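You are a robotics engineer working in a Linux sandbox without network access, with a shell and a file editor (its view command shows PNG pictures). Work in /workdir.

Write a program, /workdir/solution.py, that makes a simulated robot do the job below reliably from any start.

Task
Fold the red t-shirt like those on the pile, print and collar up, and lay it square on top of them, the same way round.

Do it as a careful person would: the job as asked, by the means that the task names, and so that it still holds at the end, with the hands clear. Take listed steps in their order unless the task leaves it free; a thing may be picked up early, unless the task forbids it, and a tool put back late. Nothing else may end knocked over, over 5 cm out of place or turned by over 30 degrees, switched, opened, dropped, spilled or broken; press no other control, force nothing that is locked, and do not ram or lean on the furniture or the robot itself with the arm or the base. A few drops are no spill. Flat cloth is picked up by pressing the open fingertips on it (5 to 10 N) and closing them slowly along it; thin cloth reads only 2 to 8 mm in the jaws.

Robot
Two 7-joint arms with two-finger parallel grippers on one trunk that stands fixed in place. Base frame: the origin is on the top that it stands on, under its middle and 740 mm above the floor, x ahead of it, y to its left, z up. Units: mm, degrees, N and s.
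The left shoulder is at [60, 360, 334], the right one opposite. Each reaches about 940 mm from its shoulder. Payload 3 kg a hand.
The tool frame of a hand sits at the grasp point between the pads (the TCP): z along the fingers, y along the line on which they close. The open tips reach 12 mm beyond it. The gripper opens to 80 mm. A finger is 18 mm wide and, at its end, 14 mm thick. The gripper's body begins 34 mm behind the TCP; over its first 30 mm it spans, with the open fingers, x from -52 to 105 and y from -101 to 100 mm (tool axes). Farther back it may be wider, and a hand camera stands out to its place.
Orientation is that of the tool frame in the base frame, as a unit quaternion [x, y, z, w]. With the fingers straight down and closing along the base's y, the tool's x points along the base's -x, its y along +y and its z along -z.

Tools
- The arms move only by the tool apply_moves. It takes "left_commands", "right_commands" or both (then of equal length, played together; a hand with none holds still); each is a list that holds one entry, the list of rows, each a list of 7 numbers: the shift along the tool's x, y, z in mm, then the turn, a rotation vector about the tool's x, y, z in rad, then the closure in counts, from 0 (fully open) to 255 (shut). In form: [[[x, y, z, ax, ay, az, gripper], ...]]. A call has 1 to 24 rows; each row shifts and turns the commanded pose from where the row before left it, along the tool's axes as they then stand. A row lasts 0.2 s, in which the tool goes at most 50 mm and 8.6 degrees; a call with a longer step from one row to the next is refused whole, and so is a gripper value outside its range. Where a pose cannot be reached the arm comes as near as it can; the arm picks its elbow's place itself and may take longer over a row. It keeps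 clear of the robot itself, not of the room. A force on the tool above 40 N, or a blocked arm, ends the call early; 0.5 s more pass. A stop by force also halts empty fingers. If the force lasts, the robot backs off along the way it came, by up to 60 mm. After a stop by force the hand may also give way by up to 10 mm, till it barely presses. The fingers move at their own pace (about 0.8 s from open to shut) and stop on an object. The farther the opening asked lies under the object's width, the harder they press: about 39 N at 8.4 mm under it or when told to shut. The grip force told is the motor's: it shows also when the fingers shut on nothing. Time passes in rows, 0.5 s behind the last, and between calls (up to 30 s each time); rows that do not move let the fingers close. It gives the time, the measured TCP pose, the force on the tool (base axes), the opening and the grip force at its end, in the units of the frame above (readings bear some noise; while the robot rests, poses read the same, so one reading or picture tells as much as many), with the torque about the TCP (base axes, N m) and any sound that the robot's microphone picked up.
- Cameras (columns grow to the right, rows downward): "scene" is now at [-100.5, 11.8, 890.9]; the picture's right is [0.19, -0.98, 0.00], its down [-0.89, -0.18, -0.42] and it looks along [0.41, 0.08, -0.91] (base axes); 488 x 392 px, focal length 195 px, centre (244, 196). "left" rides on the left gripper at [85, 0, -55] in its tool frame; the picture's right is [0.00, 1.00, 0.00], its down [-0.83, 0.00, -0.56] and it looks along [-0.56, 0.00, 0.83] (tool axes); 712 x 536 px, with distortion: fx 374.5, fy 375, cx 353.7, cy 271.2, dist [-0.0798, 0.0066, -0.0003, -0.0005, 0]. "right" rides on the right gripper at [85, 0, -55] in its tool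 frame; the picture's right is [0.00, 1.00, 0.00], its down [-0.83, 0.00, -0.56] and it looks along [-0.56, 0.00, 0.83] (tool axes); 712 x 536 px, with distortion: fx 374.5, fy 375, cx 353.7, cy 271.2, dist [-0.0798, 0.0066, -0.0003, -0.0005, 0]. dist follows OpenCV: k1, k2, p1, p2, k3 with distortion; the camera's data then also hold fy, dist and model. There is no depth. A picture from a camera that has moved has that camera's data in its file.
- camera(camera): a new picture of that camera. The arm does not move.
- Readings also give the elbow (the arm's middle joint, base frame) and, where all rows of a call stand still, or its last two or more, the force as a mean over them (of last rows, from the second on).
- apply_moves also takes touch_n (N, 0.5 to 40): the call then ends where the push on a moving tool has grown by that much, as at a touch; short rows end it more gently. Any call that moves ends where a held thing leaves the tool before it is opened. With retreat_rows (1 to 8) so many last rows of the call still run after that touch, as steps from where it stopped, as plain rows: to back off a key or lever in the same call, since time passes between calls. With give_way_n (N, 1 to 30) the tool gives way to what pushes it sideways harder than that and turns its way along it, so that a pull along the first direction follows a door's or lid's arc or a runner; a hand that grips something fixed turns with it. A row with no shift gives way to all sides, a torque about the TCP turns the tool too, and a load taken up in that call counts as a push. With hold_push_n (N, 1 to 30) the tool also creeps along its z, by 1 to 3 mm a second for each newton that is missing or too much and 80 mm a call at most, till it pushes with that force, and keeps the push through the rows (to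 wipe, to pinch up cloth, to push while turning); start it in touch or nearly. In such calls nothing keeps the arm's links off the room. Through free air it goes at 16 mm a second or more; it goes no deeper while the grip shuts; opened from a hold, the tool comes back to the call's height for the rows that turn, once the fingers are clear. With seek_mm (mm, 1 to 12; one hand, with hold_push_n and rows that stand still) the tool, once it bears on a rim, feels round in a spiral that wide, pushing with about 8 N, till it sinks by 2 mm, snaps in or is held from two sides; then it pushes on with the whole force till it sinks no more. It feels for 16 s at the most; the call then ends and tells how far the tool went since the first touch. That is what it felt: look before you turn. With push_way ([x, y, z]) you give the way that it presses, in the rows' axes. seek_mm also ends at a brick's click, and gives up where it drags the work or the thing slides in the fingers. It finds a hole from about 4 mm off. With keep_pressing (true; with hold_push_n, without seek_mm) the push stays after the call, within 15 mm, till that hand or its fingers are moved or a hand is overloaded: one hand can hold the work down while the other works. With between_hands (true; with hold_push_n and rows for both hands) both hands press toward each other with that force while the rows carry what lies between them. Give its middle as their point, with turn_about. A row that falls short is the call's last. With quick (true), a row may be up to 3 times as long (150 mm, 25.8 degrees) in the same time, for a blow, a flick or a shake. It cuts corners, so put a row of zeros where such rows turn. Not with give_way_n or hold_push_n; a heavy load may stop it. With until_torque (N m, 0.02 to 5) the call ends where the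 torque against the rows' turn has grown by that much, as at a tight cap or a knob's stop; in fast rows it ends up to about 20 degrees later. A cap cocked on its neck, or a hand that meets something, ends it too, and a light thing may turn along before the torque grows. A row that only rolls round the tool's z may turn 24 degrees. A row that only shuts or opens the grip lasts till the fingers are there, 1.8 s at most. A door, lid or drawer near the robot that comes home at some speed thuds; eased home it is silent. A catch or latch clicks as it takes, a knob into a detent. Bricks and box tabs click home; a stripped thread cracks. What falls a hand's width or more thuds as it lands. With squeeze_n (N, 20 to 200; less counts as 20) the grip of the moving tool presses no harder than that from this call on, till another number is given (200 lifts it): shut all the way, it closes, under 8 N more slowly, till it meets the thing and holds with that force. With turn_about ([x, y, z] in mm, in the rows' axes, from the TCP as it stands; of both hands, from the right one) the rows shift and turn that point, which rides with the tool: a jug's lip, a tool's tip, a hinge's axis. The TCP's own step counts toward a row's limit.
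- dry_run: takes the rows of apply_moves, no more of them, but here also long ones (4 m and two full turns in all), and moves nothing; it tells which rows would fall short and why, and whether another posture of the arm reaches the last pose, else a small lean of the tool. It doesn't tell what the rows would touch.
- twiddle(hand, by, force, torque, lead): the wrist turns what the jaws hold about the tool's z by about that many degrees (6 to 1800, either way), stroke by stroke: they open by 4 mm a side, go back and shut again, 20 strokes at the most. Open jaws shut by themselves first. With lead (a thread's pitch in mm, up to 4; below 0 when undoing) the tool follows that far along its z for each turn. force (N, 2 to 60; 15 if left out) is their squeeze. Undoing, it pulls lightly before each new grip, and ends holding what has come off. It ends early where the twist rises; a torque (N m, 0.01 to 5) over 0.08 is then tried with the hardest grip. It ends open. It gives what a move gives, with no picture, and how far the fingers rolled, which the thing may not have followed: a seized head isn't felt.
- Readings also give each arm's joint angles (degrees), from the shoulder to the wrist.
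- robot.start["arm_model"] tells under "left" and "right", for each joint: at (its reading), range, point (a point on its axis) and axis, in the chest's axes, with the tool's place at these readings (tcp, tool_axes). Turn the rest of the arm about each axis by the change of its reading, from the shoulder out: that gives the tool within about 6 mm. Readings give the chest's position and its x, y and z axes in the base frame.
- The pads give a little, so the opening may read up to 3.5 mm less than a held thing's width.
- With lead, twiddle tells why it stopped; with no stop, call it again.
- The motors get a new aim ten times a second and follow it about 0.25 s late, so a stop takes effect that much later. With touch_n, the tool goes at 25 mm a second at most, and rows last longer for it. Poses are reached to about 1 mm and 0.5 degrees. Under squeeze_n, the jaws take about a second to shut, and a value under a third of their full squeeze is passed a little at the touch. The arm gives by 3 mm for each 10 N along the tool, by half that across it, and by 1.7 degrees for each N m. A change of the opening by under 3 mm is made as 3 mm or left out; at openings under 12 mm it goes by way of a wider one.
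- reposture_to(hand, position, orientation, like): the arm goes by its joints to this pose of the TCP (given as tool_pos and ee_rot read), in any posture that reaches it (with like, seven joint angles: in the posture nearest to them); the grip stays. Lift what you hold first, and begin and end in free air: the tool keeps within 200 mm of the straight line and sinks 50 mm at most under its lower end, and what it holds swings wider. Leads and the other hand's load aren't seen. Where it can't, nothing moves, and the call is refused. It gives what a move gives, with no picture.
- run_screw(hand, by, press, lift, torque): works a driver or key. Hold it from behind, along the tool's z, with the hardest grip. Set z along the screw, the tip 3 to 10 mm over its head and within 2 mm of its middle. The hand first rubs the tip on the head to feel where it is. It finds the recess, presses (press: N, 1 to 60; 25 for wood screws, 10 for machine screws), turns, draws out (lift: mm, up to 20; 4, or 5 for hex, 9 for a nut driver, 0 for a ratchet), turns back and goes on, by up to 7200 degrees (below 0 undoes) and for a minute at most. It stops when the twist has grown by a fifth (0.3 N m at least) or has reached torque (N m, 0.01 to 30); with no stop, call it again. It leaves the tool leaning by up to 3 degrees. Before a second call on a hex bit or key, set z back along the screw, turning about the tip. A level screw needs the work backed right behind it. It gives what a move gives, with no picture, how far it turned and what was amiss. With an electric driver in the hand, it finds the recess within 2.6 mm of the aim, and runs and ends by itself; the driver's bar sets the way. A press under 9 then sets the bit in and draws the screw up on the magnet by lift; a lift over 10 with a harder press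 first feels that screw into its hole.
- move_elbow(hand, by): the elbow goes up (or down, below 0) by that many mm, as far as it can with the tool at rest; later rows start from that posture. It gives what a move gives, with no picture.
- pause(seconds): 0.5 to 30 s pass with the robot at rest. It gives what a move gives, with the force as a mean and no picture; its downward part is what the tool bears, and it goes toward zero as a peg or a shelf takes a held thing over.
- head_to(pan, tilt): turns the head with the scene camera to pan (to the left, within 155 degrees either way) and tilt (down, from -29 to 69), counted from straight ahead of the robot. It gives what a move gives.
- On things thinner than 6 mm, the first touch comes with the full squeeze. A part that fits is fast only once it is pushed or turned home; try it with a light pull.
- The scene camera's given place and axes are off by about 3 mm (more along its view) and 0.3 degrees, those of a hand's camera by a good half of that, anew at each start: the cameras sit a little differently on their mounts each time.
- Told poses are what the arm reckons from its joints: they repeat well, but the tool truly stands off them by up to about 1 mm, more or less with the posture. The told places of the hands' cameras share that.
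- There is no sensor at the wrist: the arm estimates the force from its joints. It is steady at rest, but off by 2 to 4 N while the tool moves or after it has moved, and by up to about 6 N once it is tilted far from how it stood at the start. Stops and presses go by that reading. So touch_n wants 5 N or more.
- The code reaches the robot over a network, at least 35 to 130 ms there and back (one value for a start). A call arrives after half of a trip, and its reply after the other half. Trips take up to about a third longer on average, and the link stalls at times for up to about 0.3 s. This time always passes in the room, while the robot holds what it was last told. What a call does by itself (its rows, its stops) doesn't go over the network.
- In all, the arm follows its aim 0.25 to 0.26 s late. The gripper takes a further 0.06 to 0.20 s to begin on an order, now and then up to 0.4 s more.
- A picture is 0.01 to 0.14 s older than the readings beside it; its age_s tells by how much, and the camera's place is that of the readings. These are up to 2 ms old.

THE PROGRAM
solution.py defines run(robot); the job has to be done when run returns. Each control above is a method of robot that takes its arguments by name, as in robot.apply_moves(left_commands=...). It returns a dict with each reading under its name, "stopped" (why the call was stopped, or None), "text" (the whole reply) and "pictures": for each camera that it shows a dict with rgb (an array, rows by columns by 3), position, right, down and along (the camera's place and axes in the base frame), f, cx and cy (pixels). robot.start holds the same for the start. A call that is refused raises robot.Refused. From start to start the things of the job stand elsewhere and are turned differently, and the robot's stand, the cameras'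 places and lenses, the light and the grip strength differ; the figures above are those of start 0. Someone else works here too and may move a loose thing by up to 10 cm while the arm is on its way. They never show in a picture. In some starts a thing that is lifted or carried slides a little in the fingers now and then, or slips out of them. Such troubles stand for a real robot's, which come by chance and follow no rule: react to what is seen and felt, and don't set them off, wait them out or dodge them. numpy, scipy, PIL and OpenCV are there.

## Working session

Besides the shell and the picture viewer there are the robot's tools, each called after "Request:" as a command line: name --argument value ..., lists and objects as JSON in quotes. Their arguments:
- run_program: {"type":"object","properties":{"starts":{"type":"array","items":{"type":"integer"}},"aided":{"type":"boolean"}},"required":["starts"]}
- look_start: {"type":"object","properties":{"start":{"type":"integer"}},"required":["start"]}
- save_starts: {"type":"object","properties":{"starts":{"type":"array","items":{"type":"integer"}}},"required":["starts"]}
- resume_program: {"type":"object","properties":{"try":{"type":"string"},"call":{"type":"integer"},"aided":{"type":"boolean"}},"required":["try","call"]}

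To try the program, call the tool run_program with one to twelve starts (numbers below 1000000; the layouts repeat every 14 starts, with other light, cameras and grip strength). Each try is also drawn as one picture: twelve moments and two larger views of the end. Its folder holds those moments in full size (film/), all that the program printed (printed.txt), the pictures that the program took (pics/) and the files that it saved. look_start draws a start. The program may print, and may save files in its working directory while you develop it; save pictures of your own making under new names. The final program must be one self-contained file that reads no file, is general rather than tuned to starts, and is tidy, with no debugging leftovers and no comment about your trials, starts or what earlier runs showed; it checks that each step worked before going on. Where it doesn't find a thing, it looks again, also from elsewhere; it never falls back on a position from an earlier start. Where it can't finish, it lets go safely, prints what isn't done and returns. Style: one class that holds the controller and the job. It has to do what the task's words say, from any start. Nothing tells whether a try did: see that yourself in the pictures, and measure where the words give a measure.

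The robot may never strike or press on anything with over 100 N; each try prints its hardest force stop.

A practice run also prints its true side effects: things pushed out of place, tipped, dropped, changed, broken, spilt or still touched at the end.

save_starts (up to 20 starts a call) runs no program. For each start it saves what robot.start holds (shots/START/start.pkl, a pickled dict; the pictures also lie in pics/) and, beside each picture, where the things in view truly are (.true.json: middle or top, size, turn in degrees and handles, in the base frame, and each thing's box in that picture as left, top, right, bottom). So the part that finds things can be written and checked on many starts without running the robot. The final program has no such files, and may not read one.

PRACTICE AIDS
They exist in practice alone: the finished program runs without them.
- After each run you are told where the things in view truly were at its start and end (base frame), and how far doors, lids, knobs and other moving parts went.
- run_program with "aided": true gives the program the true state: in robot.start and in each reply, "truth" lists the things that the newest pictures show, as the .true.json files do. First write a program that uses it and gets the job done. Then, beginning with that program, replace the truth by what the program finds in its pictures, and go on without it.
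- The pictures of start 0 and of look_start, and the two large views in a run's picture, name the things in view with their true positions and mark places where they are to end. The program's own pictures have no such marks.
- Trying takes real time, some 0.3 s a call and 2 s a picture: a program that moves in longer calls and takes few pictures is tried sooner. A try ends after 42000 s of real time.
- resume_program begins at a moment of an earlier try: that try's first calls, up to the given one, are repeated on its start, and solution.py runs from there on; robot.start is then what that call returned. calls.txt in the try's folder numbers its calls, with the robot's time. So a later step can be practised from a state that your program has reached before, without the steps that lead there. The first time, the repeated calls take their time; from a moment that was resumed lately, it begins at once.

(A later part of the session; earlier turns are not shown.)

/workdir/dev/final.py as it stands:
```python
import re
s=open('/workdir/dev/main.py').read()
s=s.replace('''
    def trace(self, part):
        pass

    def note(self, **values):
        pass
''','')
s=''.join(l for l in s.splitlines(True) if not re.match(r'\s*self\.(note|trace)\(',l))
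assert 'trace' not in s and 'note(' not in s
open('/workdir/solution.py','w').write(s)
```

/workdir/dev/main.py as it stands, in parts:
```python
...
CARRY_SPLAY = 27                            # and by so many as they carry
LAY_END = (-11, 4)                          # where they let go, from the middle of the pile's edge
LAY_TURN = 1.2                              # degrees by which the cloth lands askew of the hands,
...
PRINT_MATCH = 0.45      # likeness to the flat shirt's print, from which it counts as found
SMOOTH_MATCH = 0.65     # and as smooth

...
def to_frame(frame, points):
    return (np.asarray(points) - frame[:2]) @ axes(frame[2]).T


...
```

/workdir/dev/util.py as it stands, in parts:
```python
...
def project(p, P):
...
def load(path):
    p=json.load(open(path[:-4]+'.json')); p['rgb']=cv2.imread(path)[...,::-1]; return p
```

View /tmp/e.png

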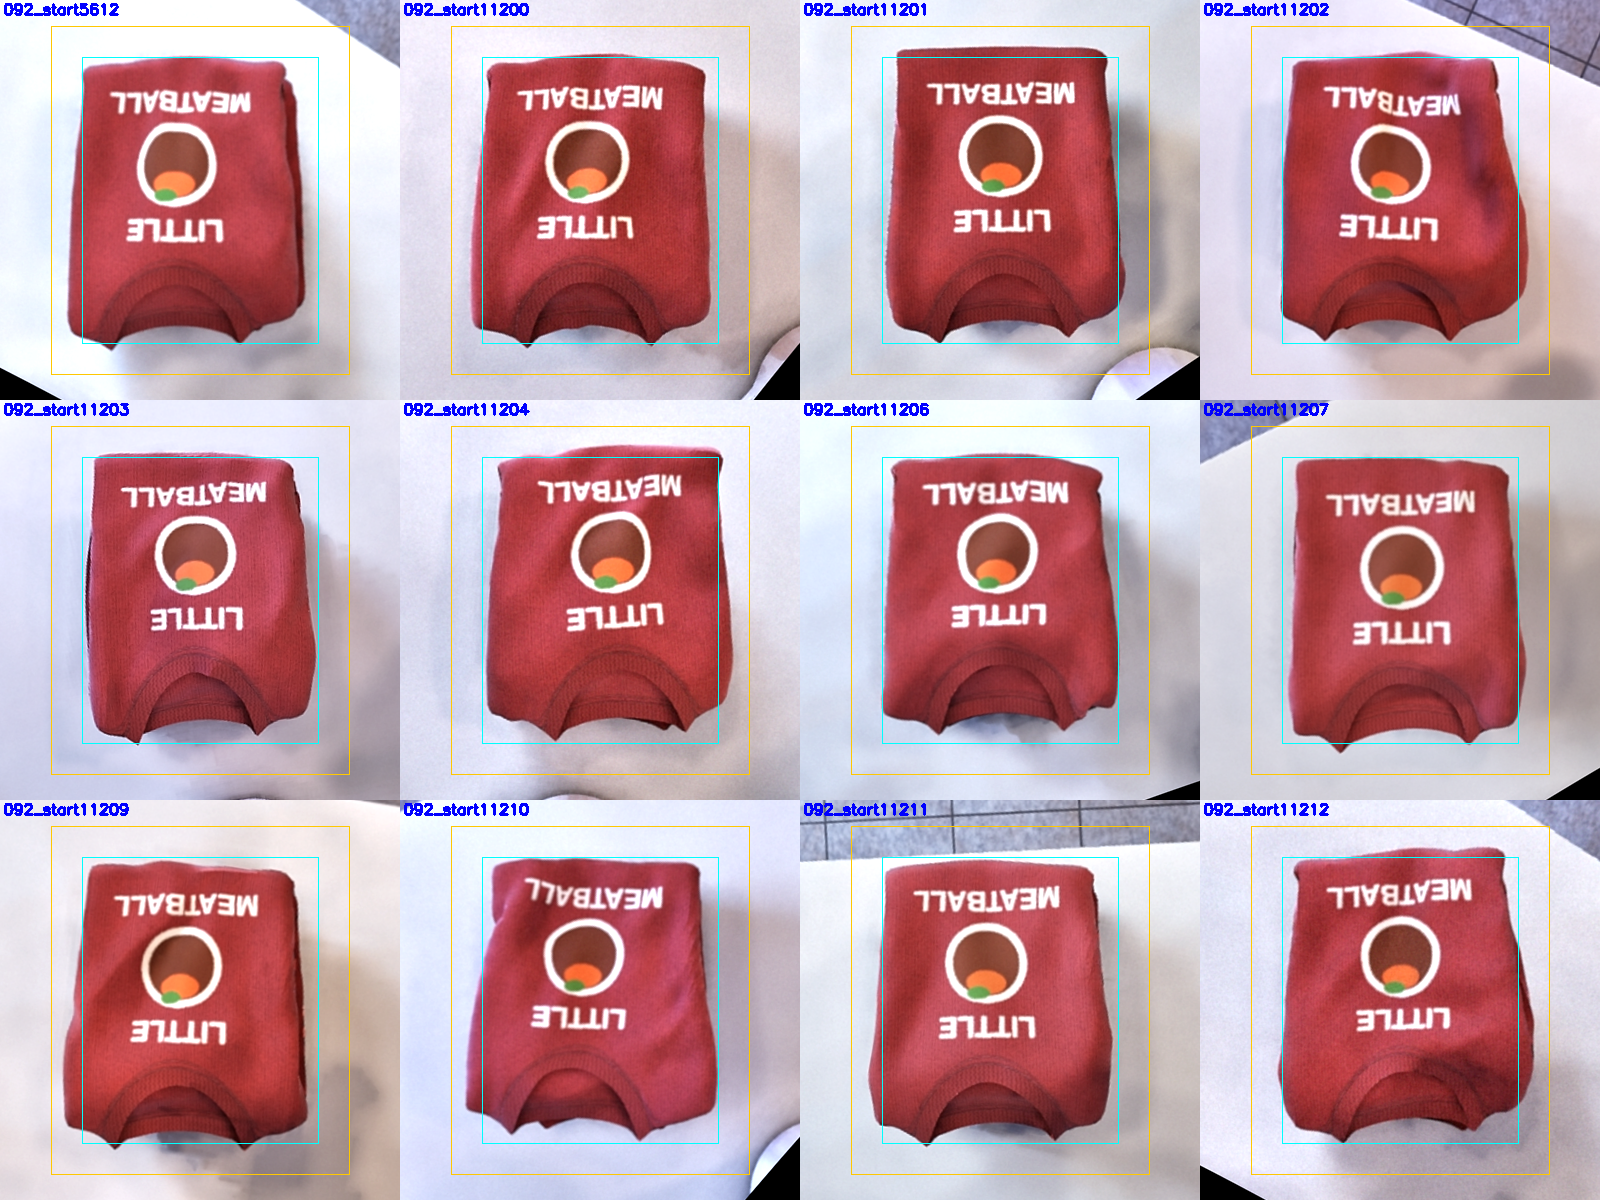

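```bash
cd /workdir && cat > dev/lat.py <<'E'
import sys,glob,re,ast; sys.path.insert(0,'dev')
import numpy as np
from main import to_frame
np.set_printoptions(precision=1,suppress=True,linewidth=200)
PILES=[(288.5,529,-14),(304,461,-13),(403,420,24),(315,447,8),(292.5,472,32),(324,521,-8),(371,461,-3),(376,391,-26),(337,457,-8),(364,357,9),(327,459,-29),(438,259,-3),(367,382,33),(383,417,-3)]
R=[]
for d in [d for a in sys.argv[1:] for d in sorted(glob.glob(f'runs/{a}_*'))]:
    T=open(d+'/printed.txt').read(); L=T.splitlines()
    n=int(d.split('start')[1]); fr=np.array(PILES[n%14],float)
    pm=np.array(re.findall(r'NOTE pile=\[(.*?)\]',T)[-1].split(),float)
    i=[i for i,l in enumerate(L) if 'lay_on_pile' in l and ' r: ' in l and ' l: ' in l][-1]
    l,r=[np.array(ast.literal_eval(re.search(h+r': (\[.*?\])',L[i]).group(1)),float) for h in 'lr']
    t=[ast.literal_eval(x[x.index('{'):]) for x in L[i:] if x.startswith("   truth left {'name': 'red")][0]
    c=to_frame(fr,np.array(t['corners'])[:,:2]); f=c[c[:,0]>0]; s=c[c[:,0]<0]
    R.append((n%14,f"{d[5:]:15s} L{n%14:<2d} pile err {to_frame(fr,pm[:2])} {pm[2]-fr[2]:.1f} hands {to_frame(fr,l[:2]).round()} {to_frame(fr,r[:2]).round()} dz {r[2]-l[2]:.0f} mid {to_frame(fr,t['centre'][:2]).round()} fold {f[:,1].mean():.0f} sh {s[:,1].mean():.0f} top {t['top_z']}"))
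for _,x in sorted(R): print(x)
E
python3 dev/lat.py 065 066 080 091 092
```

```text
065_start5600   L0  pile err [ 2.4 -2.2] 0.0 hands [110.  41.] [105. -41.] dz 1 mid [15.  1.] fold 5 sh -2 top 104
080_start8400   L0  pile err [ 4.7 -1. ] -0.5 hands [112.  41.] [108. -40.] dz 1 mid [18.  4.] fold 0 sh 5 top 98
091_start11200  L0  pile err [-1.6  0.1] -0.5 hands [106.  42.] [103. -39.] dz 2 mid [14.  1.] fold 3 sh 8 top 104
092_start11200  L0  pile err [-1.6 -0.3] -0.5 hands [106.  43.] [103. -39.] dz 1 mid [10.  6.] fold 3 sh 8 top 100
065_start2801   L1  pile err [-2.8  2. ] 0.0 hands [104.  44.] [105. -34.] dz -1 mid [ 5. -4.] fold 3 sh -9 top 97
080_start8401   L1  pile err [0.2 0.3] 1.0 hands [105.  47.] [108. -36.] dz 0 mid [12. -2.] fold 3 sh -5 top 101
091_start11201  L1  pile err [ 2.5 -2.8] 0.0 hands [108.  40.] [109. -38.] dz -1 mid [13.  0.] fold 1 sh -7 top 99
092_start11201  L1  pile err [ 2.6 -2.6] 0.0 hands [109.  42.] [110. -39.] dz -1 mid [14.  0.] fold 3 sh -1 top 98
066_start2802   L2  pile err [-1.9  0.9] 0.5 hands [104.  47.] [ 83. -35.] dz 22 mid [10.  5.] fold 6 sh 18 top 103
080_start8402   L2  pile err [0.4 0.2] 0.5 hands [107.  46.] [ 86. -35.] dz 24 mid [17.  0.] fold 7 sh 2 top 96
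091_start11202  L2  pile err [ 0.5 -0.3] 0.0 hands [108.  44.] [ 86. -36.] dz 22 mid [12. -2.] fold -1 sh 5 top 102
092_start11202  L2  pile err [ 0.5 -0.3] 0.0 hands [109.  43.] [ 83. -34.] dz 22 mid [14. -2.] fold 5 sh 2 top 110
065_start5603   L3  pile err [-1.1 -3.3] 0.0 hands [107.  41.] [100. -42.] dz 4 mid [ 6. -2.] fold -3 sh -3 top 97
080_start8403   L3  pile err [-1.2 -2.6] 0.5 hands [106.  43.] [101. -41.] dz 5 mid [9. 4.] fold 4 sh 4 top 105
091_start11203  L3  pile err [ 1.1 -1.7] 0.0 hands [108.  42.] [102. -39.] dz 6 mid [13.  5.] fold 5 sh 13 top 99
092_start11203  L3  pile err [ 1.4 -1.6] 0.0 hands [107.  44.] [103. -42.] dz 6 mid [13.  3.] fold 10 sh 1 top 102
066_start2804   L4  pile err [-3.1 -0.1] 0.0 hands [103.  44.] [ 81. -37.] dz 23 mid [ 9. -3.] fold 4 sh 3 top 100
080_start8404   L4  pile err [-0.2  0.6] -0.5 hands [107.  43.] [ 82. -36.] dz 21 mid [17.  4.] fold 5 sh 13 top 97
091_start11204  L4  pile err [ 1.  -2.6] 0.0 hands [108.  42.] [ 84. -37.] dz 21 mid [22. -2.] fold 1 sh 2 top 99
092_start11204  L4  pile err [ 1.3 -2.9] 0.0 hands [108.  41.] [ 86. -40.] dz 22 mid [19. -5.] fold 0 sh -5 top 96
065_start5605   L5  pile err [-1.1 -0.7] 0.0 hands [107.  43.] [102. -42.] dz 4 mid [14.  3.] fold 10 sh -3 top 100
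091_start11205  L5  pile err [-1.8 -3. ] 0.5 hands [105.  42.] [102. -43.] dz 5 mid [ 9. -2.] fold 7 sh -6 top 96
065_start5606   L6  pile err [-0.1 -1.3] 0.0 hands [106.  42.] [101. -41.] dz 4 mid [11.  7.] fold 5 sh 15 top 99
065_start70006  L6  pile err [-3.4 -3.8] 1.0 hands [102.  42.] [ 99. -42.] dz 4 mid [7. 0.] fold 4 sh 12 top 98
080_start8406   L6  pile err [ 0.8 -2.9] 0.0 hands [107.  42.] [102. -42.] dz 5 mid [13. -2.] fold -1 sh -3 top 103
092_start11206  L6  pile err [ 2.5 -1.3] 0.5 hands [109.  45.] [104. -40.] dz 3 mid [13.  3.] fold 9 sh 6 top 102
066_start2807   L7  pile err [ 2.  -2.7] 1.0 hands [107.  45.] [110. -36.] dz 0 mid [13.  2.] fold 3 sh 2 top 103
080_start8407   L7  pile err [-1.  -1.3] 0.0 hands [104.  43.] [107. -38.] dz 1 mid [ 8. -3.] fold 4 sh 1 top 100
092_start11207  L7  pile err [-0.7 -2.1] 0.5 hands [104.  44.] [106. -37.] dz -1 mid [11. -1.] fold 3 sh -1 top 104
065_start2808   L8  pile err [ 0.1 -1.1] -0.5 hands [107.  42.] [103. -39.] dz 0 mid [ 8. -4.] fold 2 sh -4 top 94
091_start11208  L8  pile err [ 2.2 -2.8] 0.0 hands [109.  42.] [107. -40.] dz 1 mid [12. -2.] fold 4 sh -7 top 102
065_start5609   L9  pile err [-0.2 -0.4] -1.0 hands [108.  42.] [103. -39.] dz 3 mid [8. 1.] fold 5 sh 6 top 99
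080_start8409   L9  pile err [-2.6 -0.4] 0.0 hands [104.  45.] [100. -38.] dz 1 mid [ 2. -1.] fold 1 sh 5 top 100
092_start11209  L9  pile err [-2.   2.2] 0.0 hands [106.  48.] [101. -34.] dz 1 mid [6. 8.] fold 7 sh 12 top 97
065_start5610   L10 pile err [ 1.3 -3.8] -0.5 hands [108.  40.] [109. -41.] dz 0 mid [12. -1.] fold -2 sh 12 top 100
066_start2810   L10 pile err [-1.5 -2.5] 0.0 hands [105.  42.] [107. -39.] dz 1 mid [11.  1.] fold 5 sh 5 top 100
080_start8410   L10 pile err [ 1.4 -3.9] -0.5 hands [108.  40.] [107. -41.] dz 1 mid [11. -1.] fold -2 sh 5 top 96
091_start11210  L10 pile err [ 0.1 -1.2] 0.0 hands [106.  43.] [107. -38.] dz 1 mid [10.  5.] fold 5 sh 16 top 104
092_start11210  L10 pile err [ 0.1 -1.2] 0.0 hands [107.  44.] [108. -38.] dz 0 mid [10.  4.] fold 6 sh 7 top 99
065_start5611   L11 pile err [-4.3 -2.6] -0.5 hands [102.  39.] [102. -41.] dz 0 mid [3. 1.] fold 2 sh 2 top 106
065_start70011  L11 pile err [-0.9 -0.9] 0.0 hands [106.  44.] [107. -39.] dz 1 mid [ 9. -5.] fold -3 sh -6 top 95
080_start8411   L11 pile err [-0.3  1.2] 0.0 hands [106.  46.] [106. -36.] dz -2 mid [ 8. -1.] fold 1 sh 2 top 98
092_start11211  L11 pile err [0.  1.4] 0.5 hands [108.  47.] [108. -35.] dz 1 mid [8. 5.] fold 11 sh 6 top 96
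065_start5612   L12 pile err [-0.1  2.8] 0.5 hands [104.  47.] [ 90. -34.] dz 18 mid [13. 12.] fold 8 sh 19 top 106
066_start2812   L12 pile err [-1.2 -1. ] -0.5 hands [107.  43.] [ 90. -38.] dz 16 mid [14.  1.] fold 3 sh 0 top 100
080_start5612   L12 pile err [-0.2  2.6] 0.0 hands [105.  46.] [ 90. -34.] dz 18 mid [12.  5.] fold 8 sh 10 top 103
092_start11212  L12 pile err [ 0.  -1.8] 0.0 hands [107.  42.] [ 90. -37.] dz 17 mid [14. -3.] fold 4 sh -1 top 111
092_start5612   L12 pile err [-0.1  2.6] 0.5 hands [106.  47.] [ 91. -31.] dz 18 mid [ 9. 10.] fold 11 sh 8 top 100
066_start2813   L13 pile err [-0.1 -2.1] 0.0 hands [106.  43.] [101. -40.] dz 2 mid [9. 3.] fold 7 sh 5 top 100
080_start2813   L13 pile err [ 0.1 -1.5] 0.5 hands [105.  44.] [102. -38.] dz 3 mid [9. 3.] fold 8 sh 4 top 105
```

```bash
cd /workdir && sed -i 's/^LAY_END = (-11, 4) /LAY_END = (-13, 2) /; s/^SMOOTH_MATCH = 0.65 /SMOOTH_MATCH = 0.62 /' dev/main.py && python3 dev/final.py && cp solution.py dev/final_093.py && diff dev/final_083.py solution.py; python3 -m pyflakes solution.py 2>&1 | head; awk 'length>115' solution.py
```

```text
47,48c47,49
< LAY_END = (-11, 4)                          # where they let go, from the middle of the pile's edge
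< LAY_TURN = 1.2                              # degrees by which the cloth lands askew of the hands
---
> LAY_END = (-13, 2)                          # where they let go, from the middle of the pile's edge
> LAY_TURN = 1.2                              # degrees by which the cloth lands askew of the hands,
> SWAY_TURN = 0.27                            # and so many more for each mm that it hangs aside
54c55,56
< PRINT_MATCH = 0.45
---
> PRINT_MATCH = 0.45      # likeness to the flat shirt's print, from which it counts as found
> SMOOTH_MATCH = 0.62     # and as smooth
359c361
<     def find_print(self, picture, near, height, about_yaw=0, spread=48):
---
>     def find_print(self, picture, near, height, about_yaw=0, spread=48, least=PRINT_MATCH):
378c380
<         return design if score > PRINT_MATCH else None
---
>         return design if score > least else None
535a538,544
>     def middle_across(self, along, height):
>         """Where, across the shirt's frame, the head sees the middle of the strip; NaN if it is hidden."""
>         cells = lattice([40, 300]) + [along, 0]
>         across = cells[self.redness(self.picture("scene"), to_base(self.shirt, cells), height) > RED, 1]
>         width = len(across) * CELL / len(cells)
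>         return (across.min() + across.max()) / 2 if 0.75 < width / self.pile_size[1] < 1.15 else np.nan
> 
599c608,611
<         """Pinches the folded strip side by side where its last fold goes, and lets both halves hang."""
---
>         """Pinches the folded strip side by side where its last fold goes, and lets both halves hang.
> 
>         Returns how far to the left of the hands the collar end hangs.
>         """
607a620
>         lying = self.middle_across(fold - 160, 8)
610a624
>         return np.clip(np.nan_to_num(self.middle_across(fold + 15, 95) - lying), -15, 15)
612c626
<     def lay_on_pile(self):
---
>     def lay_on_pile(self, sway):
618c632,633
<         end = frame_at(self.pile, [self.pile_size[0] / 2 + LAY_END[0], LAY_END[1]]) + [0, 0, LAY_TURN]
---
>         end = frame_at(self.pile, [self.pile_size[0] / 2 + LAY_END[0], LAY_END[1]])
>         end[2] += LAY_TURN + SWAY_TURN * sway
633c648,664
<     def pat_fold(self):
---
>     def pat(self, places, tilt, gap=80):
>         """Presses the left fingertips lightly on the laid shirt, and opens them from the gap as they press."""
>         turn = fingers_down(self.pile[2], tilt)
> 
>         def hand_at(place, height):
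>             return {"left": (spot(self.pile, *place, self.pile_top + height) - turn.apply(TIPS * UP), turn)}
> 
>         self.travel(hand_at(places[0], 150))
>         for place in places:
>             self.rest = hand_at(place, 70)
>             self.travel(self.rest, hand_at(place, 45), gap=gap)
>             self.travel(hand_at(place, 22), step=6)
>             self.travel(hand_at(place, 22), least_rows=2 + (80 - gap) // 10, gap=80, hold_push_n=3)
>             self.travel(self.rest, step=25)
>         self.rest = None
> 
>     def flatten_fold(self):
637c668
<         turn = fingers_down(self.pile[2], 18)
---
>         self.pat([(self.pile_size[0] / 2 - 26, across) for across in (28, -28)], 18)
639,650c670,674
<         def hand_at(across, height):
<             tips = spot(self.pile, self.pile_size[0] / 2 - 26, across, self.pile_top + height)
<             return {"left": (tips - turn.apply(TIPS * UP), turn)}
< 
<         self.travel(hand_at(28, 150))
<         for across in (28, -28):
<             self.rest = hand_at(across, 70)
<             self.travel(self.rest, hand_at(across, 45))
<             self.travel(hand_at(across, 22), step=6)
<             self.travel(hand_at(across, 22), least_rows=2, hold_push_n=3)
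<             self.travel(self.rest, step=25)
<         self.rest = None
---
>     def smooth_top(self):
>         """If wrinkles distort the print, spreads the top layer outward from its middle line."""
>         picture = self.look_down(self.pile[:2])
>         if self.find_print(picture, self.pile[:2], self.pile_top + 30, self.pile[2], least=SMOOTH_MATCH) is None:
>             self.pat([(along, 0) for along in (40, -10, -60)], 33, gap=50)
671c695
<             self.lift_by_middle()
---
>             sway = self.lift_by_middle()
673c697
<             self.lay_on_pile()
---
>             self.lay_on_pile(sway)
698c722,723
<                 self.attempt(self.pat_fold)
---
>                 self.attempt(self.flatten_fold)
>                 self.attempt(self.smooth_top)
python3.13: No module named pyflakes
```

Request:
run_program --starts '[14000,14001,14002,14003,14004,14005,14006,14007,14008,14009,14010,14011]'

```text
start 14000: the program ran to its end; ended at 164 s after 95 calls; force stops 0; side effects: none; picture: runs/093_start14000/film.png
truly, at the start (base frame, mm): red t-shirt middle [326.0, 57.0, 2.0], its own corners (two of the hem, then the upper outer ends) [[576.0, -80.0, 2.0], [536.0, 250.0, 2.0], [182.0, 294.0, 3.0], [242.0, -207.0, 3.0]], the middle of its top edge [125.0, 33.0, 2.0], 100% lying open; folded red t-shirt middle [289.0, 529.0, 52.0], turned 76.0 degrees; folded red t-shirt middle [288.0, 542.0, 31.0], turned 77.0 degrees; folded red t-shirt middle [281.0, 536.0, 10.0], turned 74.0 degrees
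truly, at the end (base frame, mm): red t-shirt middle [301.0, 528.0, 76.0], its own corners (two of the hem, then the upper outer ends) [[201.0, 538.0, 74.0], [214.0, 568.0, 77.0], [242.0, 492.0, 82.0], [264.0, 546.0, 73.0]], the middle of its top edge [202.0, 555.0, 68.0], 26% lying open; folded red t-shirt middle [289.0, 529.0, 52.0], turned 76.0 degrees; folded red t-shirt middle [288.0, 542.0, 31.0], turned 77.0 degrees; folded red t-shirt middle [281.0, 536.0, 10.0], turned 74.0 degrees
Done: the folded shirt lies 6 mm and 1 degrees off the pile, with 9 mm overhang.

start 14001: the program ran to its end; ended at 159 s after 95 calls; force stops 0; side effects: none; picture: runs/093_start14001/film.png
truly, at the start (base frame, mm): red t-shirt middle [312.0, -3.0, 2.0], its own corners (two of the hem, then the upper outer ends) [[565.0, -135.0, 2.0], [518.0, 195.0, 2.0], [163.0, 231.0, 2.0], [234.0, -269.0, 3.0]], the middle of its top edge [111.0, -31.0, 2.0], 100% lying open; folded red t-shirt middle [304.0, 461.0, 52.0], turned 77.0 degrees; folded red t-shirt middle [303.0, 475.0, 31.0], turned 78.0 degrees; folded red t-shirt middle [297.0, 468.0, 10.0], turned 76.0 degrees
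truly, at the end (base frame, mm): red t-shirt middle [308.0, 456.0, 76.0], its own corners (two of the hem, then the upper outer ends) [[215.0, 442.0, 67.0], [224.0, 495.0, 71.0], [255.0, 416.0, 84.0], [258.0, 455.0, 69.0]], the middle of its top edge [202.0, 484.0, 65.0], 26% lying open; folded red t-shirt middle [304.0, 461.0, 52.0], turned 77.0 degrees; folded red t-shirt middle [303.0, 475.0, 31.0], turned 78.0 degrees; folded red t-shirt middle [297.0, 468.0, 10.0], turned 76.0 degrees
Done: the folded shirt lies 7 mm and 0 degrees off the pile, with 11 mm overhang.

start 14002: the program ran to its end; ended at 155 s after 94 calls; force stops 0; side effects: none; picture: runs/093_start14002/film.png
truly, at the start (base frame, mm): red t-shirt middle [282.0, -34.0, 2.0], its own corners (two of the hem, then the upper outer ends) [[530.0, -174.0, 2.0], [494.0, 157.0, 2.0], [141.0, 205.0, 3.0], [197.0, -296.0, 2.0]], the middle of its top edge [80.0, -56.0, 2.0], 100% lying open; folded red t-shirt middle [403.0, 420.0, 52.0], turned 114.0 degrees; folded red t-shirt middle [397.0, 430.0, 31.0], turned 115.0 degrees; folded red t-shirt middle [394.0, 420.0, 10.0], turned 113.0 degrees
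truly, at the end (base frame, mm): red t-shirt middle [412.0, 427.0, 77.0], its own corners (two of the hem, then the upper outer ends) [[349.0, 393.0, 70.0], [336.0, 412.0, 70.0], [389.0, 362.0, 83.0], [379.0, 424.0, 84.0]], the middle of its top edge [304.0, 389.0, 64.0], 27% lying open; folded red t-shirt middle [403.0, 420.0, 52.0], turned 114.0 degrees; folded red t-shirt middle [397.0, 430.0, 31.0], turned 115.0 degrees; folded red t-shirt middle [394.0, 420.0, 10.0], turned 113.0 degrees
Done: the folded shirt lies 11 mm and 0 degrees off the pile, with 9 mm overhang.

start 14003: the program ran to its end; ended at 155 s after 95 calls; force stops 0; side effects: none; picture: runs/093_start14003/film.png
truly, at the start (base frame, mm): red t-shirt middle [312.0, -2.0, 2.0], its own corners (two of the hem, then the upper outer ends) [[548.0, -162.0, 2.0], [538.0, 171.0, 2.0], [190.0, 247.0, 3.0], [205.0, -258.0, 3.0]], the middle of its top edge [109.0, -8.0, 2.0], 100% lying open; folded red t-shirt middle [315.0, 447.0, 52.0], turned 98.0 degrees
truly, at the end (base frame, mm): red t-shirt middle [326.0, 448.0, 77.0], its own corners (two of the hem, then the upper outer ends) [[248.0, 425.0, 68.0], [244.0, 451.0, 71.0], [292.0, 400.0, 85.0], [286.0, 431.0, 82.0]], the middle of its top edge [214.0, 444.0, 64.0], 27% lying open; folded red t-shirt middle [315.0, 447.0, 52.0], turned 98.0 degrees; folded red t-shirt middle [309.0, 448.0, 31.0], turned 99.0 degrees; folded red t-shirt middle [304.0, 441.0, 10.0], turned 97.0 degrees
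Done: the folded shirt lies 10 mm and 3 degrees off the pile, with 6 mm overhang.

start 14004: the program ran to its end; ended at 171 s after 95 calls; force stops 0; side effects: none; picture: runs/093_start14004/film.png
truly, at the start (base frame, mm): red t-shirt middle [279.0, 17.0, 2.0], its own corners (two of the hem, then the upper outer ends) [[547.0, -81.0, 2.0], [458.0, 240.0, 2.0], [101.0, 230.0, 3.0], [236.0, -256.0, 3.0]], the middle of its top edge [84.0, -37.0, 2.0], 100% lying open; folded red t-shirt middle [292.0, 472.0, 52.0], turned 122.0 degrees; folded red t-shirt middle [287.0, 480.0, 31.0], turned 123.0 degrees; folded red t-shirt middle [285.0, 472.0, 10.0], turned 120.0 degrees
truly, at the end (base frame, mm): red t-shirt middle [307.0, 478.0, 75.0], its own corners (two of the hem, then the upper outer ends) [[252.0, 398.0, 65.0], [227.0, 449.0, 70.0], [289.0, 409.0, 79.0], [280.0, 466.0, 78.0]], the middle of its top edge [204.0, 416.0, 64.0], 28% lying open; folded red t-shirt middle [292.0, 472.0, 52.0], turned 122.0 degrees; folded red t-shirt middle [287.0, 480.0, 31.0], turned 123.0 degrees; folded red t-shirt middle [285.0, 472.0, 10.0], turned 120.0 degrees
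Done: the folded shirt lies 8 mm and 2 degrees off the pile, with 11 mm overhang.

start 14005: the program ran to its end; ended at 176 s after 108 calls; force stops 0; side effects: none; picture: runs/093_start14005/film.png
truly, at the start (base frame, mm): red t-shirt middle [286.0, 2.0, 2.0], its own corners (two of the hem, then the upper outer ends) [[533.0, -141.0, 2.0], [500.0, 191.0, 2.0], [147.0, 242.0, 3.0], [196.0, -260.0, 3.0]], the middle of its top edge [84.0, -17.0, 2.0], 100% lying open; folded red t-shirt middle [324.0, 521.0, 52.0], turned 82.0 degrees; folded red t-shirt middle [322.0, 533.0, 31.0], turned 83.0 degrees; folded red t-shirt middle [316.0, 530.0, 10.0], turned 81.0 degrees
truly, at the end (base frame, mm): red t-shirt middle [339.0, 518.0, 74.0], its own corners (two of the hem, then the upper outer ends) [[250.0, 516.0, 64.0], [240.0, 553.0, 67.0], [295.0, 468.0, 81.0], [286.0, 528.0, 73.0]], the middle of its top edge [236.0, 539.0, 65.0], 26% lying open; folded red t-shirt middle [324.0, 521.0, 52.0], turned 82.0 degrees; folded red t-shirt middle [322.0, 533.0, 31.0], turned 83.0 degrees; folded red t-shirt middle [316.0, 530.0, 10.0], turned 81.0 degrees
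Done: the folded shirt lies 4 mm and 2 degrees off the pile, with 8 mm overhang.

start 14006: the program ran to its end; ended at 162 s after 95 calls; force stops 0; side effects: none; picture: runs/093_start14006/film.png
truly, at the start (base frame, mm): red t-shirt middle [314.0, 23.0, 2.0], its own corners (two of the hem, then the upper outer ends) [[549.0, -139.0, 2.0], [542.0, 194.0, 2.0], [194.0, 273.0, 3.0], [205.0, -232.0, 3.0]], the middle of its top edge [111.0, 19.0, 2.0], 100% lying open; folded red t-shirt middle [371.0, 461.0, 52.0], turned 87.0 degrees; folded red t-shirt middle [367.0, 469.0, 31.0], turned 88.0 degrees; folded red t-shirt middle [362.0, 465.0, 10.0], turned 86.0 degrees
truly, at the end (base frame, mm): red t-shirt middle [377.0, 464.0, 75.0], its own corners (two of the hem, then the upper outer ends) [[291.0, 444.0, 75.0], [300.0, 485.0, 75.0], [313.0, 437.0, 82.0], [308.0, 477.0, 68.0]], the middle of its top edge [267.0, 487.0, 64.0], 29% lying open; folded red t-shirt middle [371.0, 461.0, 52.0], turned 87.0 degrees; folded red t-shirt middle [367.0, 469.0, 31.0], turned 88.0 degrees; folded red t-shirt middle [362.0, 465.0, 10.0], turned 86.0 degrees
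Done: the folded shirt lies 12 mm and 4 degrees off the pile, with 16 mm overhang.

start 14007: the program ran to its end; ended at 166 s after 93 calls; force stops 0; side effects: none; picture: runs/093_start14007/film.png
truly, at the start (base frame, mm): red t-shirt middle [272.0, 2.0, 2.0], its own corners (two of the hem, then the upper outer ends) [[499.0, -170.0, 2.0], [507.0, 163.0, 2.0], [163.0, 257.0, 3.0], [152.0, -247.0, 3.0]], the middle of its top edge [69.0, 7.0, 2.0], 100% lying open; folded red t-shirt middle [376.0, 391.0, 52.0], turned 64.0 degrees; folded red t-shirt middle [378.0, 395.0, 31.0], turned 65.0 degrees; folded red t-shirt middle [371.0, 391.0, 10.0], turned 63.0 degrees
truly, at the end (base frame, mm): red t-shirt middle [383.0, 384.0, 78.0], its own corners (two of the hem, then the upper outer ends) [[255.0, 369.0, 68.0], [313.0, 446.0, 72.0], [321.0, 363.0, 87.0], [352.0, 405.0, 71.0]], the middle of its top edge [292.0, 423.0, 68.0], 27% lying open; folded red t-shirt middle [376.0, 391.0, 52.0], turned 64.0 degrees; folded red t-shirt middle [378.0, 395.0, 31.0], turned 65.0 degrees; folded red t-shirt middle [371.0, 391.0, 10.0], turned 63.0 degrees
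Done: the folded shirt lies 3 mm and 3 degrees off the pile, with 22 mm overhang.

start 14008: the program ran to its end; ended at 164 s after 95 calls; force stops 0; side effects: none; picture: runs/093_start14008/film.png
truly, at the start (base frame, mm): red t-shirt middle [289.0, -25.0, 2.0], its own corners (two of the hem, then the upper outer ends) [[523.0, -188.0, 2.0], [518.0, 145.0, 2.0], [170.0, 225.0, 3.0], [178.0, -279.0, 3.0]], the middle of its top edge [86.0, -28.0, 2.0], 100% lying open; folded red t-shirt middle [337.0, 457.0, 52.0], turned 82.0 degrees; folded red t-shirt middle [335.0, 469.0, 31.0], turned 83.0 degrees; folded red t-shirt middle [329.0, 466.0, 10.0], turned 80.0 degrees
truly, at the end (base frame, mm): red t-shirt middle [339.0, 452.0, 76.0], its own corners (two of the hem, then the upper outer ends) [[251.0, 413.0, 74.0], [254.0, 482.0, 71.0], [275.0, 418.0, 88.0], [281.0, 471.0, 77.0]], the middle of its top edge [235.0, 476.0, 64.0], 29% lying open; folded red t-shirt middle [337.0, 457.0, 52.0], turned 82.0 degrees; folded red t-shirt middle [335.0, 469.0, 31.0], turned 83.0 degrees; folded red t-shirt middle [329.0, 466.0, 10.0], turned 80.0 degrees
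Done: the folded shirt lies 9 mm and 2 degrees off the pile, with 21 mm overhang.

start 14009: the program ran to its end; ended at 156 s after 91 calls; force stops 0; side effects: none; picture: runs/093_start14009/film.png
truly, at the start (base frame, mm): red t-shirt middle [276.0, -40.0, 2.0], its own corners (two of the hem, then the upper outer ends) [[548.0, -128.0, 2.0], [446.0, 189.0, 2.0], [92.0, 166.0, 2.0], [244.0, -315.0, 3.0]], the middle of its top edge [83.0, -102.0, 2.0], 100% lying open; folded red t-shirt middle [364.0, 357.0, 52.0], turned 99.0 degrees; folded red t-shirt middle [358.0, 358.0, 31.0], turned 100.0 degrees; folded red t-shirt middle [353.0, 351.0, 10.0], turned 97.0 degrees
truly, at the end (base frame, mm): red t-shirt middle [375.0, 359.0, 75.0], its own corners (two of the hem, then the upper outer ends) [[287.0, 332.0, 76.0], [286.0, 368.0, 72.0], [328.0, 300.0, 80.0], [333.0, 358.0, 70.0]], the middle of its top edge [262.0, 342.0, 64.0], 27% lying open; folded red t-shirt middle [364.0, 357.0, 52.0], turned 99.0 degrees; folded red t-shirt middle [358.0, 358.0, 31.0], turned 100.0 degrees; folded red t-shirt middle [353.0, 351.0, 10.0], turned 97.0 degrees
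Done: the folded shirt lies 8 mm and 0 degrees off the pile, with 8 mm overhang.

start 14010: the program ran to its end; ended at 161 s after 95 calls; force stops 0; side effects: none; picture: runs/093_start14010/film.png
truly, at the start (base frame, mm): red t-shirt middle [288.0, -27.0, 2.0], its own corners (two of the hem, then the upper outer ends) [[558.0, -118.0, 2.0], [461.0, 200.0, 2.0], [105.0, 181.0, 3.0], [253.0, -302.0, 3.0]], the middle of its top edge [94.0, -86.0, 2.0], 100% lying open; folded red t-shirt middle [327.0, 459.0, 52.0], turned 61.0 degrees; folded red t-shirt middle [329.0, 463.0, 31.0], turned 62.0 degrees; folded red t-shirt middle [322.0, 460.0, 10.0], turned 59.0 degrees
truly, at the end (base frame, mm): red t-shirt middle [331.0, 454.0, 78.0], its own corners (two of the hem, then the upper outer ends) [[250.0, 479.0, 81.0], [259.0, 509.0, 67.0], [264.0, 434.0, 88.0], [295.0, 463.0, 72.0]], the middle of its top edge [238.0, 508.0, 64.0], 27% lying open; folded red t-shirt middle [327.0, 459.0, 52.0], turned 61.0 degrees; folded red t-shirt middle [329.0, 463.0, 31.0], turned 62.0 degrees; folded red t-shirt middle [322.0, 460.0, 10.0], turned 59.0 degrees
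Done: the folded shirt lies 9 mm and 0 degrees off the pile, with 9 mm overhang.

start 14011: the program ran to its end; ended at 147 s after 91 calls; force stops 0; side effects: none; picture: runs/093_start14011/film.png
truly, at the start (base frame, mm): red t-shirt middle [322.0, -65.0, 2.0], its own corners (two of the hem, then the upper outer ends) [[576.0, -194.0, 2.0], [525.0, 135.0, 2.0], [170.0, 167.0, 3.0], [248.0, -332.0, 3.0]], the middle of its top edge [122.0, -96.0, 2.0], 100% lying open; folded red t-shirt middle [438.0, 259.0, 52.0], turned 87.0 degrees; folded red t-shirt middle [435.0, 268.0, 31.0], turned 88.0 degrees; folded red t-shirt middle [430.0, 264.0, 10.0], turned 86.0 degrees
truly, at the end (base frame, mm): red t-shirt middle [442.0, 258.0, 77.0], its own corners (two of the hem, then the upper outer ends) [[355.0, 222.0, 70.0], [364.0, 276.0, 70.0], [379.0, 209.0, 88.0], [392.0, 239.0, 72.0]], the middle of its top edge [326.0, 266.0, 63.0], 28% lying open; folded red t-shirt middle [438.0, 259.0, 52.0], turned 87.0 degrees; folded red t-shirt middle [435.0, 268.0, 31.0], turned 88.0 degrees; folded red t-shirt middle [430.0, 264.0, 10.0], turned 86.0 degrees
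Done: the folded shirt lies 15 mm and 0 degrees off the pile, with 16 mm overhang.
```

```bash
cd /workdir && cat > dev/keep.sh <<'E'
for d in runs/$1_*; do k=keep/$(basename $d); mkdir -p $k/pics; cp $d/printed.txt $d/calls.txt $k; for c in scene left right; do for f in $(ls $d/pics/*_$c.png | tail -4); do cp $f ${f%.png}.json $k/pics; done; done; done
E
sh dev/keep.sh 093; python3 dev/edges.py 093; python3 dev/ev.py 093
```

```text
 14000 L0  L/R 91 -94 fold 82 -87 along -109 118 size 186x227 strip 168 171 176
 14001 L1  L/R 88 -97 fold 81 -87 along -120 108 size 184x227 strip 170 170 176
 14002 L2  L/R 98 -87 fold 86 -78 along -115 115 size 185x230 strip 171 168 171
 14003 L3  L/R 90 -92 fold 83 -86 along -117 113 size 183x230 strip 168 171 183
 14004 L4  L/R 93 -93 fold 85 -85 along -116 122 size 186x237 strip 166 170 176
 14005 L5  L/R 91 -96 fold 84 -85 along -107 116 size 187x223 strip 166 171 180
 14006 L6  L/R 106 -100 fold 93 -82 along -119 113 size 207x232 strip 176 176 176
 14007 L7  L/R 93 -114 fold 85 -90 along -105 114 size 207x219 strip 170 172 177
 14008 L8  L/R 96 -113 fold 80 -89 along -119 106 size 208x224 strip 168 165 164
 14009 L9  L/R 97 -95 fold 86 -79 along -117 119 size 192x236 strip 168 164 164
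 14010 L10 L/R 90 -102 fold 85 -89 along -118 111 size 192x229 strip 171 172 177
 14011 L11 L/R 93 -98 fold 85 -85 along -127 109 size 191x236 strip 171 172 177
[  93.9  -98.5   84.5  -85.2 -115.5  113.7  192.4  229.2  169.4  170.1  174.5]
[4.7 7.6 3.1 3.4 5.8 4.6 9.1 5.3 2.4 3.2 5.6]
```

View /tmp/e.png

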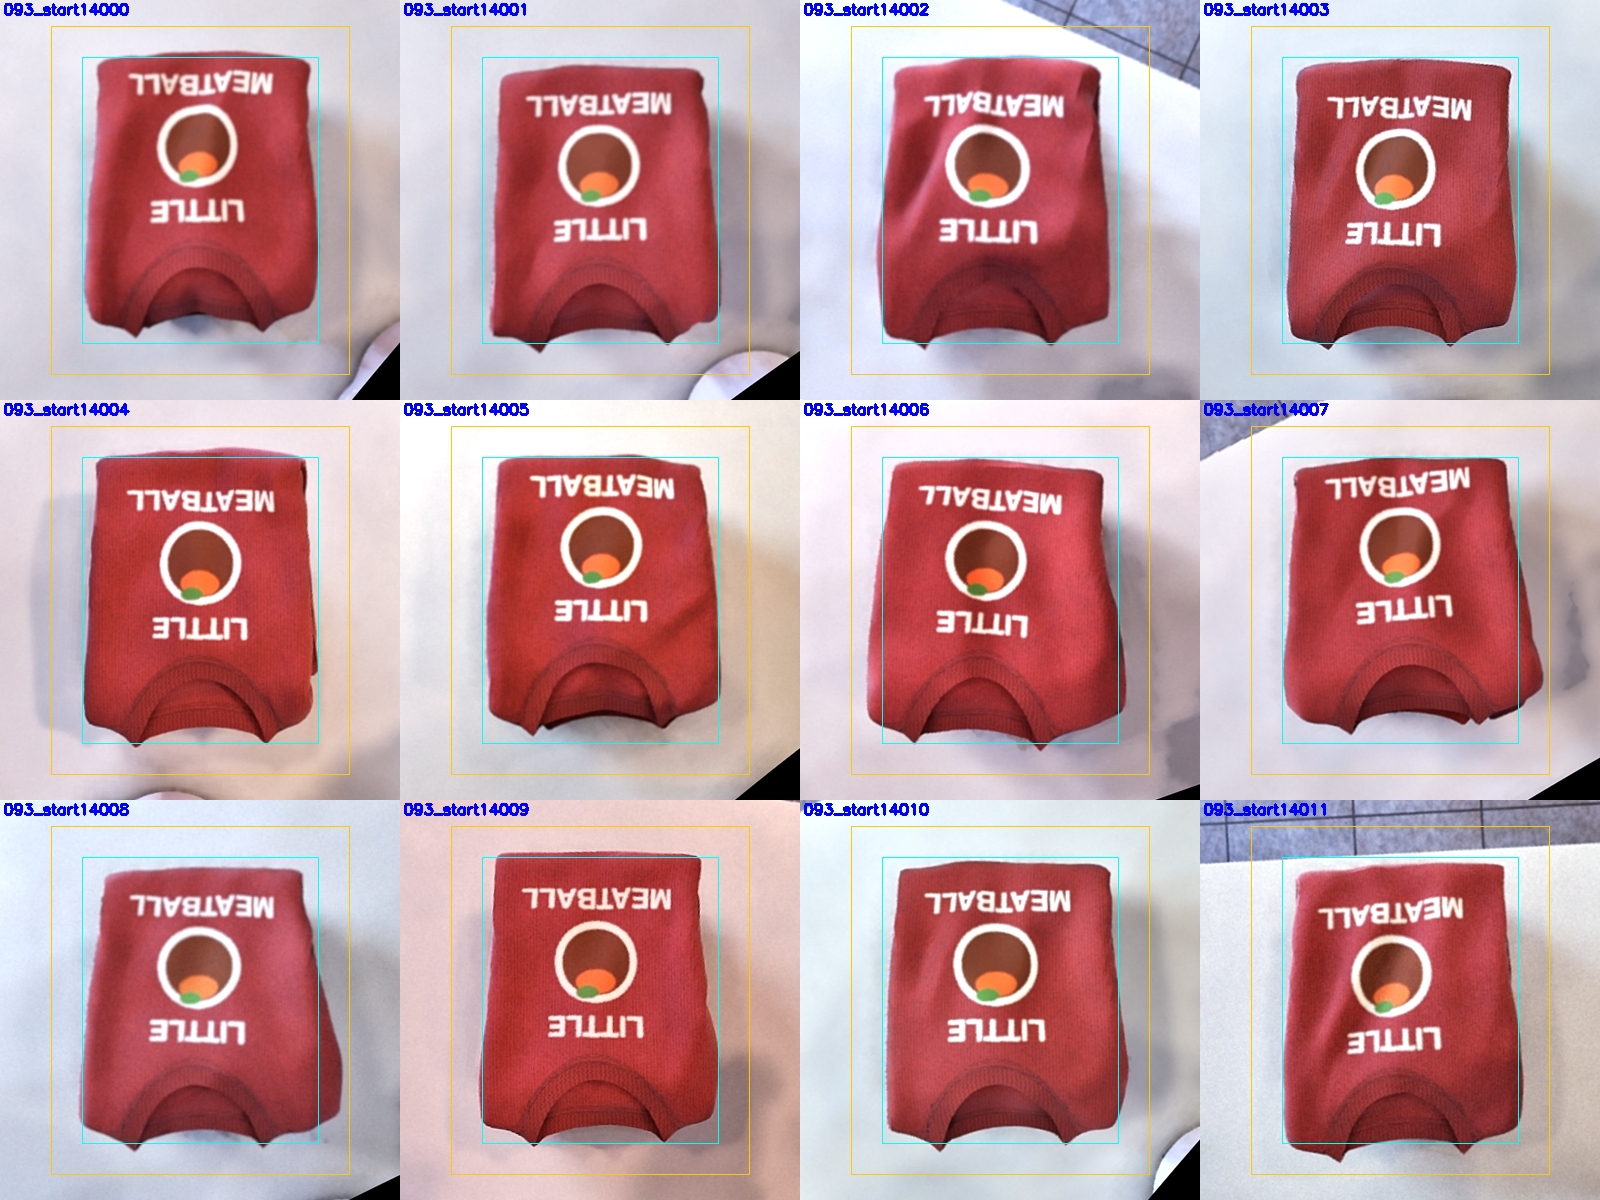

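```bash
cd /workdir && cat > dev/hang3.py <<'E'
import sys,glob,re,ast; sys.path.insert(0,'dev')
import numpy as np
from main import to_frame
PILES=[(288,529,-14),(304,461,-13),(403,420,24),(315,447,8),(292,472,32),(324,521,-8),(371,461,-3),(376,391,-26),(337,457,-8),(364,357,9),(327,459,-29),(438,259,-3),(367,382,33),(383,417,-3)]
A=[]
def F(fr,t):
    c=np.array(t['own_corners'],float); c[:,:2]=to_frame(fr,c[:,:2]); return c
def S(a): return ' '.join(f'{x:4.0f}' for x in np.ravel(a))
for d in [d for a in sys.argv[1:] for d in sorted(glob.glob(f'runs/{a}_*'))]:
    L=open(d+'/printed.txt').read().splitlines()
    n=int(d.split('start')[1]); fr=np.array(PILES[n%14],float)
    ii=[i for i,l in enumerate(L) if 'lift_by_middle' in l and i+1<len(L) and L[i+1].startswith("   truth scene {'name': 'red") and ' r: ' in l and ' l: ' in l]
    if not ii: continue
    i=ii[-1]
    l,r=[np.array(ast.literal_eval(re.search(h+r': (\[.*?\])',L[i]).group(1)),float) for h in 'lr']
    if l[2]<200: continue
    yaw=float(re.findall(r'NOTE shirt=\[(.*?)\]','\n'.join(L))[-1].split()[2])
    hf=np.array([*(l+r)[:2]/2,yaw])
    t=ast.literal_eval(L[i+1][L[i+1].index('{'):])
    T=[ast.literal_eval(x[x.index('{'):]) for x in L[i+2:] if x.startswith("   truth left {'name': 'red")]
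    B=[ast.literal_eval(x[x.index('{'):]) for x in L[:i] if x.startswith("   truth") and "'name': 'red" in x]
    if not T: continue
    b,h,e=F(hf,B[-1]),F(hf,t),F(fr,T[0])
    c=to_frame(fr,np.array(T[0]['corners'])[:,:2]); 
    print(f'{d[5:8]} {n:5d} L{n%14:<2d} flat',S(b[:2,1]),'| hang hemR',S(h[0]),'hemL',S(h[1]),'slz',S(h[2:,2]),'| end',S(e[:2,1]),'sl',S(e[2:,1]),'R',S(c[:,1].min()))
    A.append([*b[:2,1],*h[0],*h[1],*e[:2,1],*e[2:,1],c[:,1].min()])
A=np.array(A); print(S(A.mean(0))); print(S(A.std(0))); print(np.corrcoef(A.T)[8].round(2)); print(np.corrcoef(A.T)[-1].round(2))
E
python3 dev/hang3.py 080 091 092
```

```text
080  2813 L13 flat  -12   17 | hang hemR    2  -29   41 hemL   24   18   50 slz  119  100 | end  -52   16 sl  -48    2 R  -93
080  5612 L12 flat  -16   29 | hang hemR    9  -19   49 hemL   16    7   59 slz  116   92 | end   -5   12 sl  -46   -6 R  -83
080  8400 L0  flat  -23   29 | hang hemR    8  -16   57 hemL   11   23   63 slz  119  100 | end   -1   35 sl  -51   18 R  -84
080  8401 L1  flat  -26   29 | hang hemR   10  -40   43 hemL   36   10   62 slz  120  104 | end  -37   14 sl  -54   -2 R  -96
080  8402 L2  flat  -21   30 | hang hemR   14  -43   55 hemL    3   25   63 slz  121  100 | end  -37   13 sl  -49   -8 R  -89
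080  8403 L3  flat  -22   19 | hang hemR    4  -44   40 hemL   20   18   53 slz  104   95 | end  -48   26 sl  -40   35 R  -87
080  8404 L4  flat  -11   11 | hang hemR    6  -18   49 hemL   26   15   55 slz   97  105 | end  -14   13 sl  -36   22 R  -86
080  8406 L6  flat  -28   28 | hang hemR   16  -14   48 hemL    9   21   53 slz  127  107 | end  -13   29 sl  -63    1 R  -83
080  8407 L7  flat  -23   33 | hang hemR    8  -39   47 hemL   24   15   69 slz   91  103 | end  -46   16 sl  -45   -4 R  -95
080  8409 L9  flat  -26   25 | hang hemR    8  -35   47 hemL    5   33   52 slz   91  101 | end  -34   23 sl  -35    2 R  -97
080  8410 L10 flat  -18   22 | hang hemR   15  -14   51 hemL   26   11   54 slz  115  102 | end  -18   17 sl  -54   -1 R  -88
080  8411 L11 flat  -24   29 | hang hemR    7  -35   39 hemL    3   35   47 slz  117  101 | end  -34   32 sl  -56    3 R  -90
091 11200 L0  flat  -21   30 | hang hemR    9  -26   56 hemL   26    1   68 slz  120   95 | end   -8   -1 sl  -49  -10 R  -81
091 11201 L1  flat  -18   13 | hang hemR   12  -19   50 hemL   15   21   60 slz  117   99 | end   -8    4 sl  -54   -0 R  -98
091 11202 L2  flat  -23   29 | hang hemR    0  -39   48 hemL    2   10   55 slz  109   95 | end  -39   11 sl  -45  -11 R  -89
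091 11203 L3  flat  -25   28 | hang hemR    1  -32   45 hemL   21    9   61 slz  115   99 | end  -16   16 sl  -38   -1 R  -83
091 11204 L4  flat  -21   28 | hang hemR   18  -21   46 hemL   11   24   55 slz  116  106 | end  -22   20 sl  -39   -4 R  -91
091 11205 L5  flat  -15   17 | hang hemR    8  -40   55 hemL   19   17   64 slz  106   92 | end  -26   28 sl  -53   13 R -102
091 11208 L8  flat  -26   26 | hang hemR    9  -42   42 hemL   39   19   56 slz  124  103 | end  -42   23 sl  -54   12 R  -97
091 11210 L10 flat  -12   16 | hang hemR   10   -8   52 hemL   30    7   61 slz  106   99 | end   -4   10 sl  -33   -6 R  -77
092 11200 L0  flat  -23   30 | hang hemR   14  -21   52 hemL    0   14   55 slz  107   98 | end   -4   31 sl  -44    2 R  -86
092 11201 L1  flat  -15   14 | hang hemR   12  -18   58 hemL   24   27   61 slz  117   98 | end  -17   15 sl  -49    3 R  -89
092 11202 L2  flat  -21   30 | hang hemR    4  -35   49 hemL   26   11   57 slz  102   91 | end  -27   10 sl  -38   17 R  -94
092 11203 L3  flat  -27   20 | hang hemR   18  -29   49 hemL    5   30   60 slz  115   98 | end  -32   26 sl  -54  -23 R  -82
092 11204 L4  flat  -20   28 | hang hemR   10  -15   47 hemL    7   22   54 slz  102  111 | end  -18    6 sl  -42  -13 R -100
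092 11206 L6  flat  -22   21 | hang hemR   17  -25   46 hemL   15   16   51 slz  112  101 | end  -28   18 sl  -45   -6 R  -85
092 11207 L7  flat  -23   26 | hang hemR   11  -51   46 hemL   11   25   61 slz  121   99 | end  -66   26 sl  -61    4 R  -89
092 11209 L9  flat  -27   32 | hang hemR   24  -26   50 hemL    8   23   56 slz  111  100 | end  -17   37 sl  -38   -2 R  -81
092 11210 L10 flat  -14   18 | hang hemR   -4  -30   42 hemL   11   40   43 slz  110  103 | end  -38   27 sl  -46   34 R  -90
092 11211 L11 flat  -19   16 | hang hemR    7  -25   46 hemL   38   14   54 slz  118   97 | end   -9   14 sl  -46   16 R  -82
092 11212 L12 flat  -82   17 | hang hemR    3  -64   52 hemL   13   10   53 slz  110  101 | end  -64   21 sl  -39  -39 R  -86
092  5612 L12 flat  -16   20 | hang hemR   11  -22   47 hemL   25   11   59 slz  112   97 | end   -7   25 sl  -33   25 R  -81
 -23   24    9  -29   48   17   18   57  -26   19  -46    2  -88
  12    6    6   12    5   11    9    6   17    9    8   15    6
[ 0.43 -0.01  0.32  0.85  0.44  0.08 -0.26  0.2   1.   -0.14  0.17  0.15
  0.36]
[-0.06 -0.02  0.19  0.3   0.19  0.   -0.27  0.04  0.36  0.15  0.21 -0.06
  1.  ]
```

```bash
cd /workdir && ls runs/093_start14008/film; python3 - <<'E'
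import cv2,glob,numpy as np,sys
sys.path.insert(0,'dev')
from util import *
ims=[]
for n,c in ((14006,(371,461)),(14007,(376,391)),(14008,(337,457))):
    f=sorted(glob.glob(f'runs/093_start{n}/pics/*left.png'))[-1]
    p=load(f); u,v=project(p,np.array([[*c,76.]]))[0].astype(int)
    im=cv2.imread(f)[max(v-150,0):max(v-150,0)+310,u-130:u+150]
    ims.append(cv2.resize(im,None,fx=1.8,fy=1.8,interpolation=cv2.INTER_CUBIC))
cv2.imwrite('/tmp/h.png',np.hstack(ims))
E
```

```text
00_0s.png
01_13s.png
02_30s.png
03_43s.png
04_55s.png
05_75s.png
06_80s.png
07_102s.png
08_118s.png
09_129s.png
10_144s.png
11_164s.png
```

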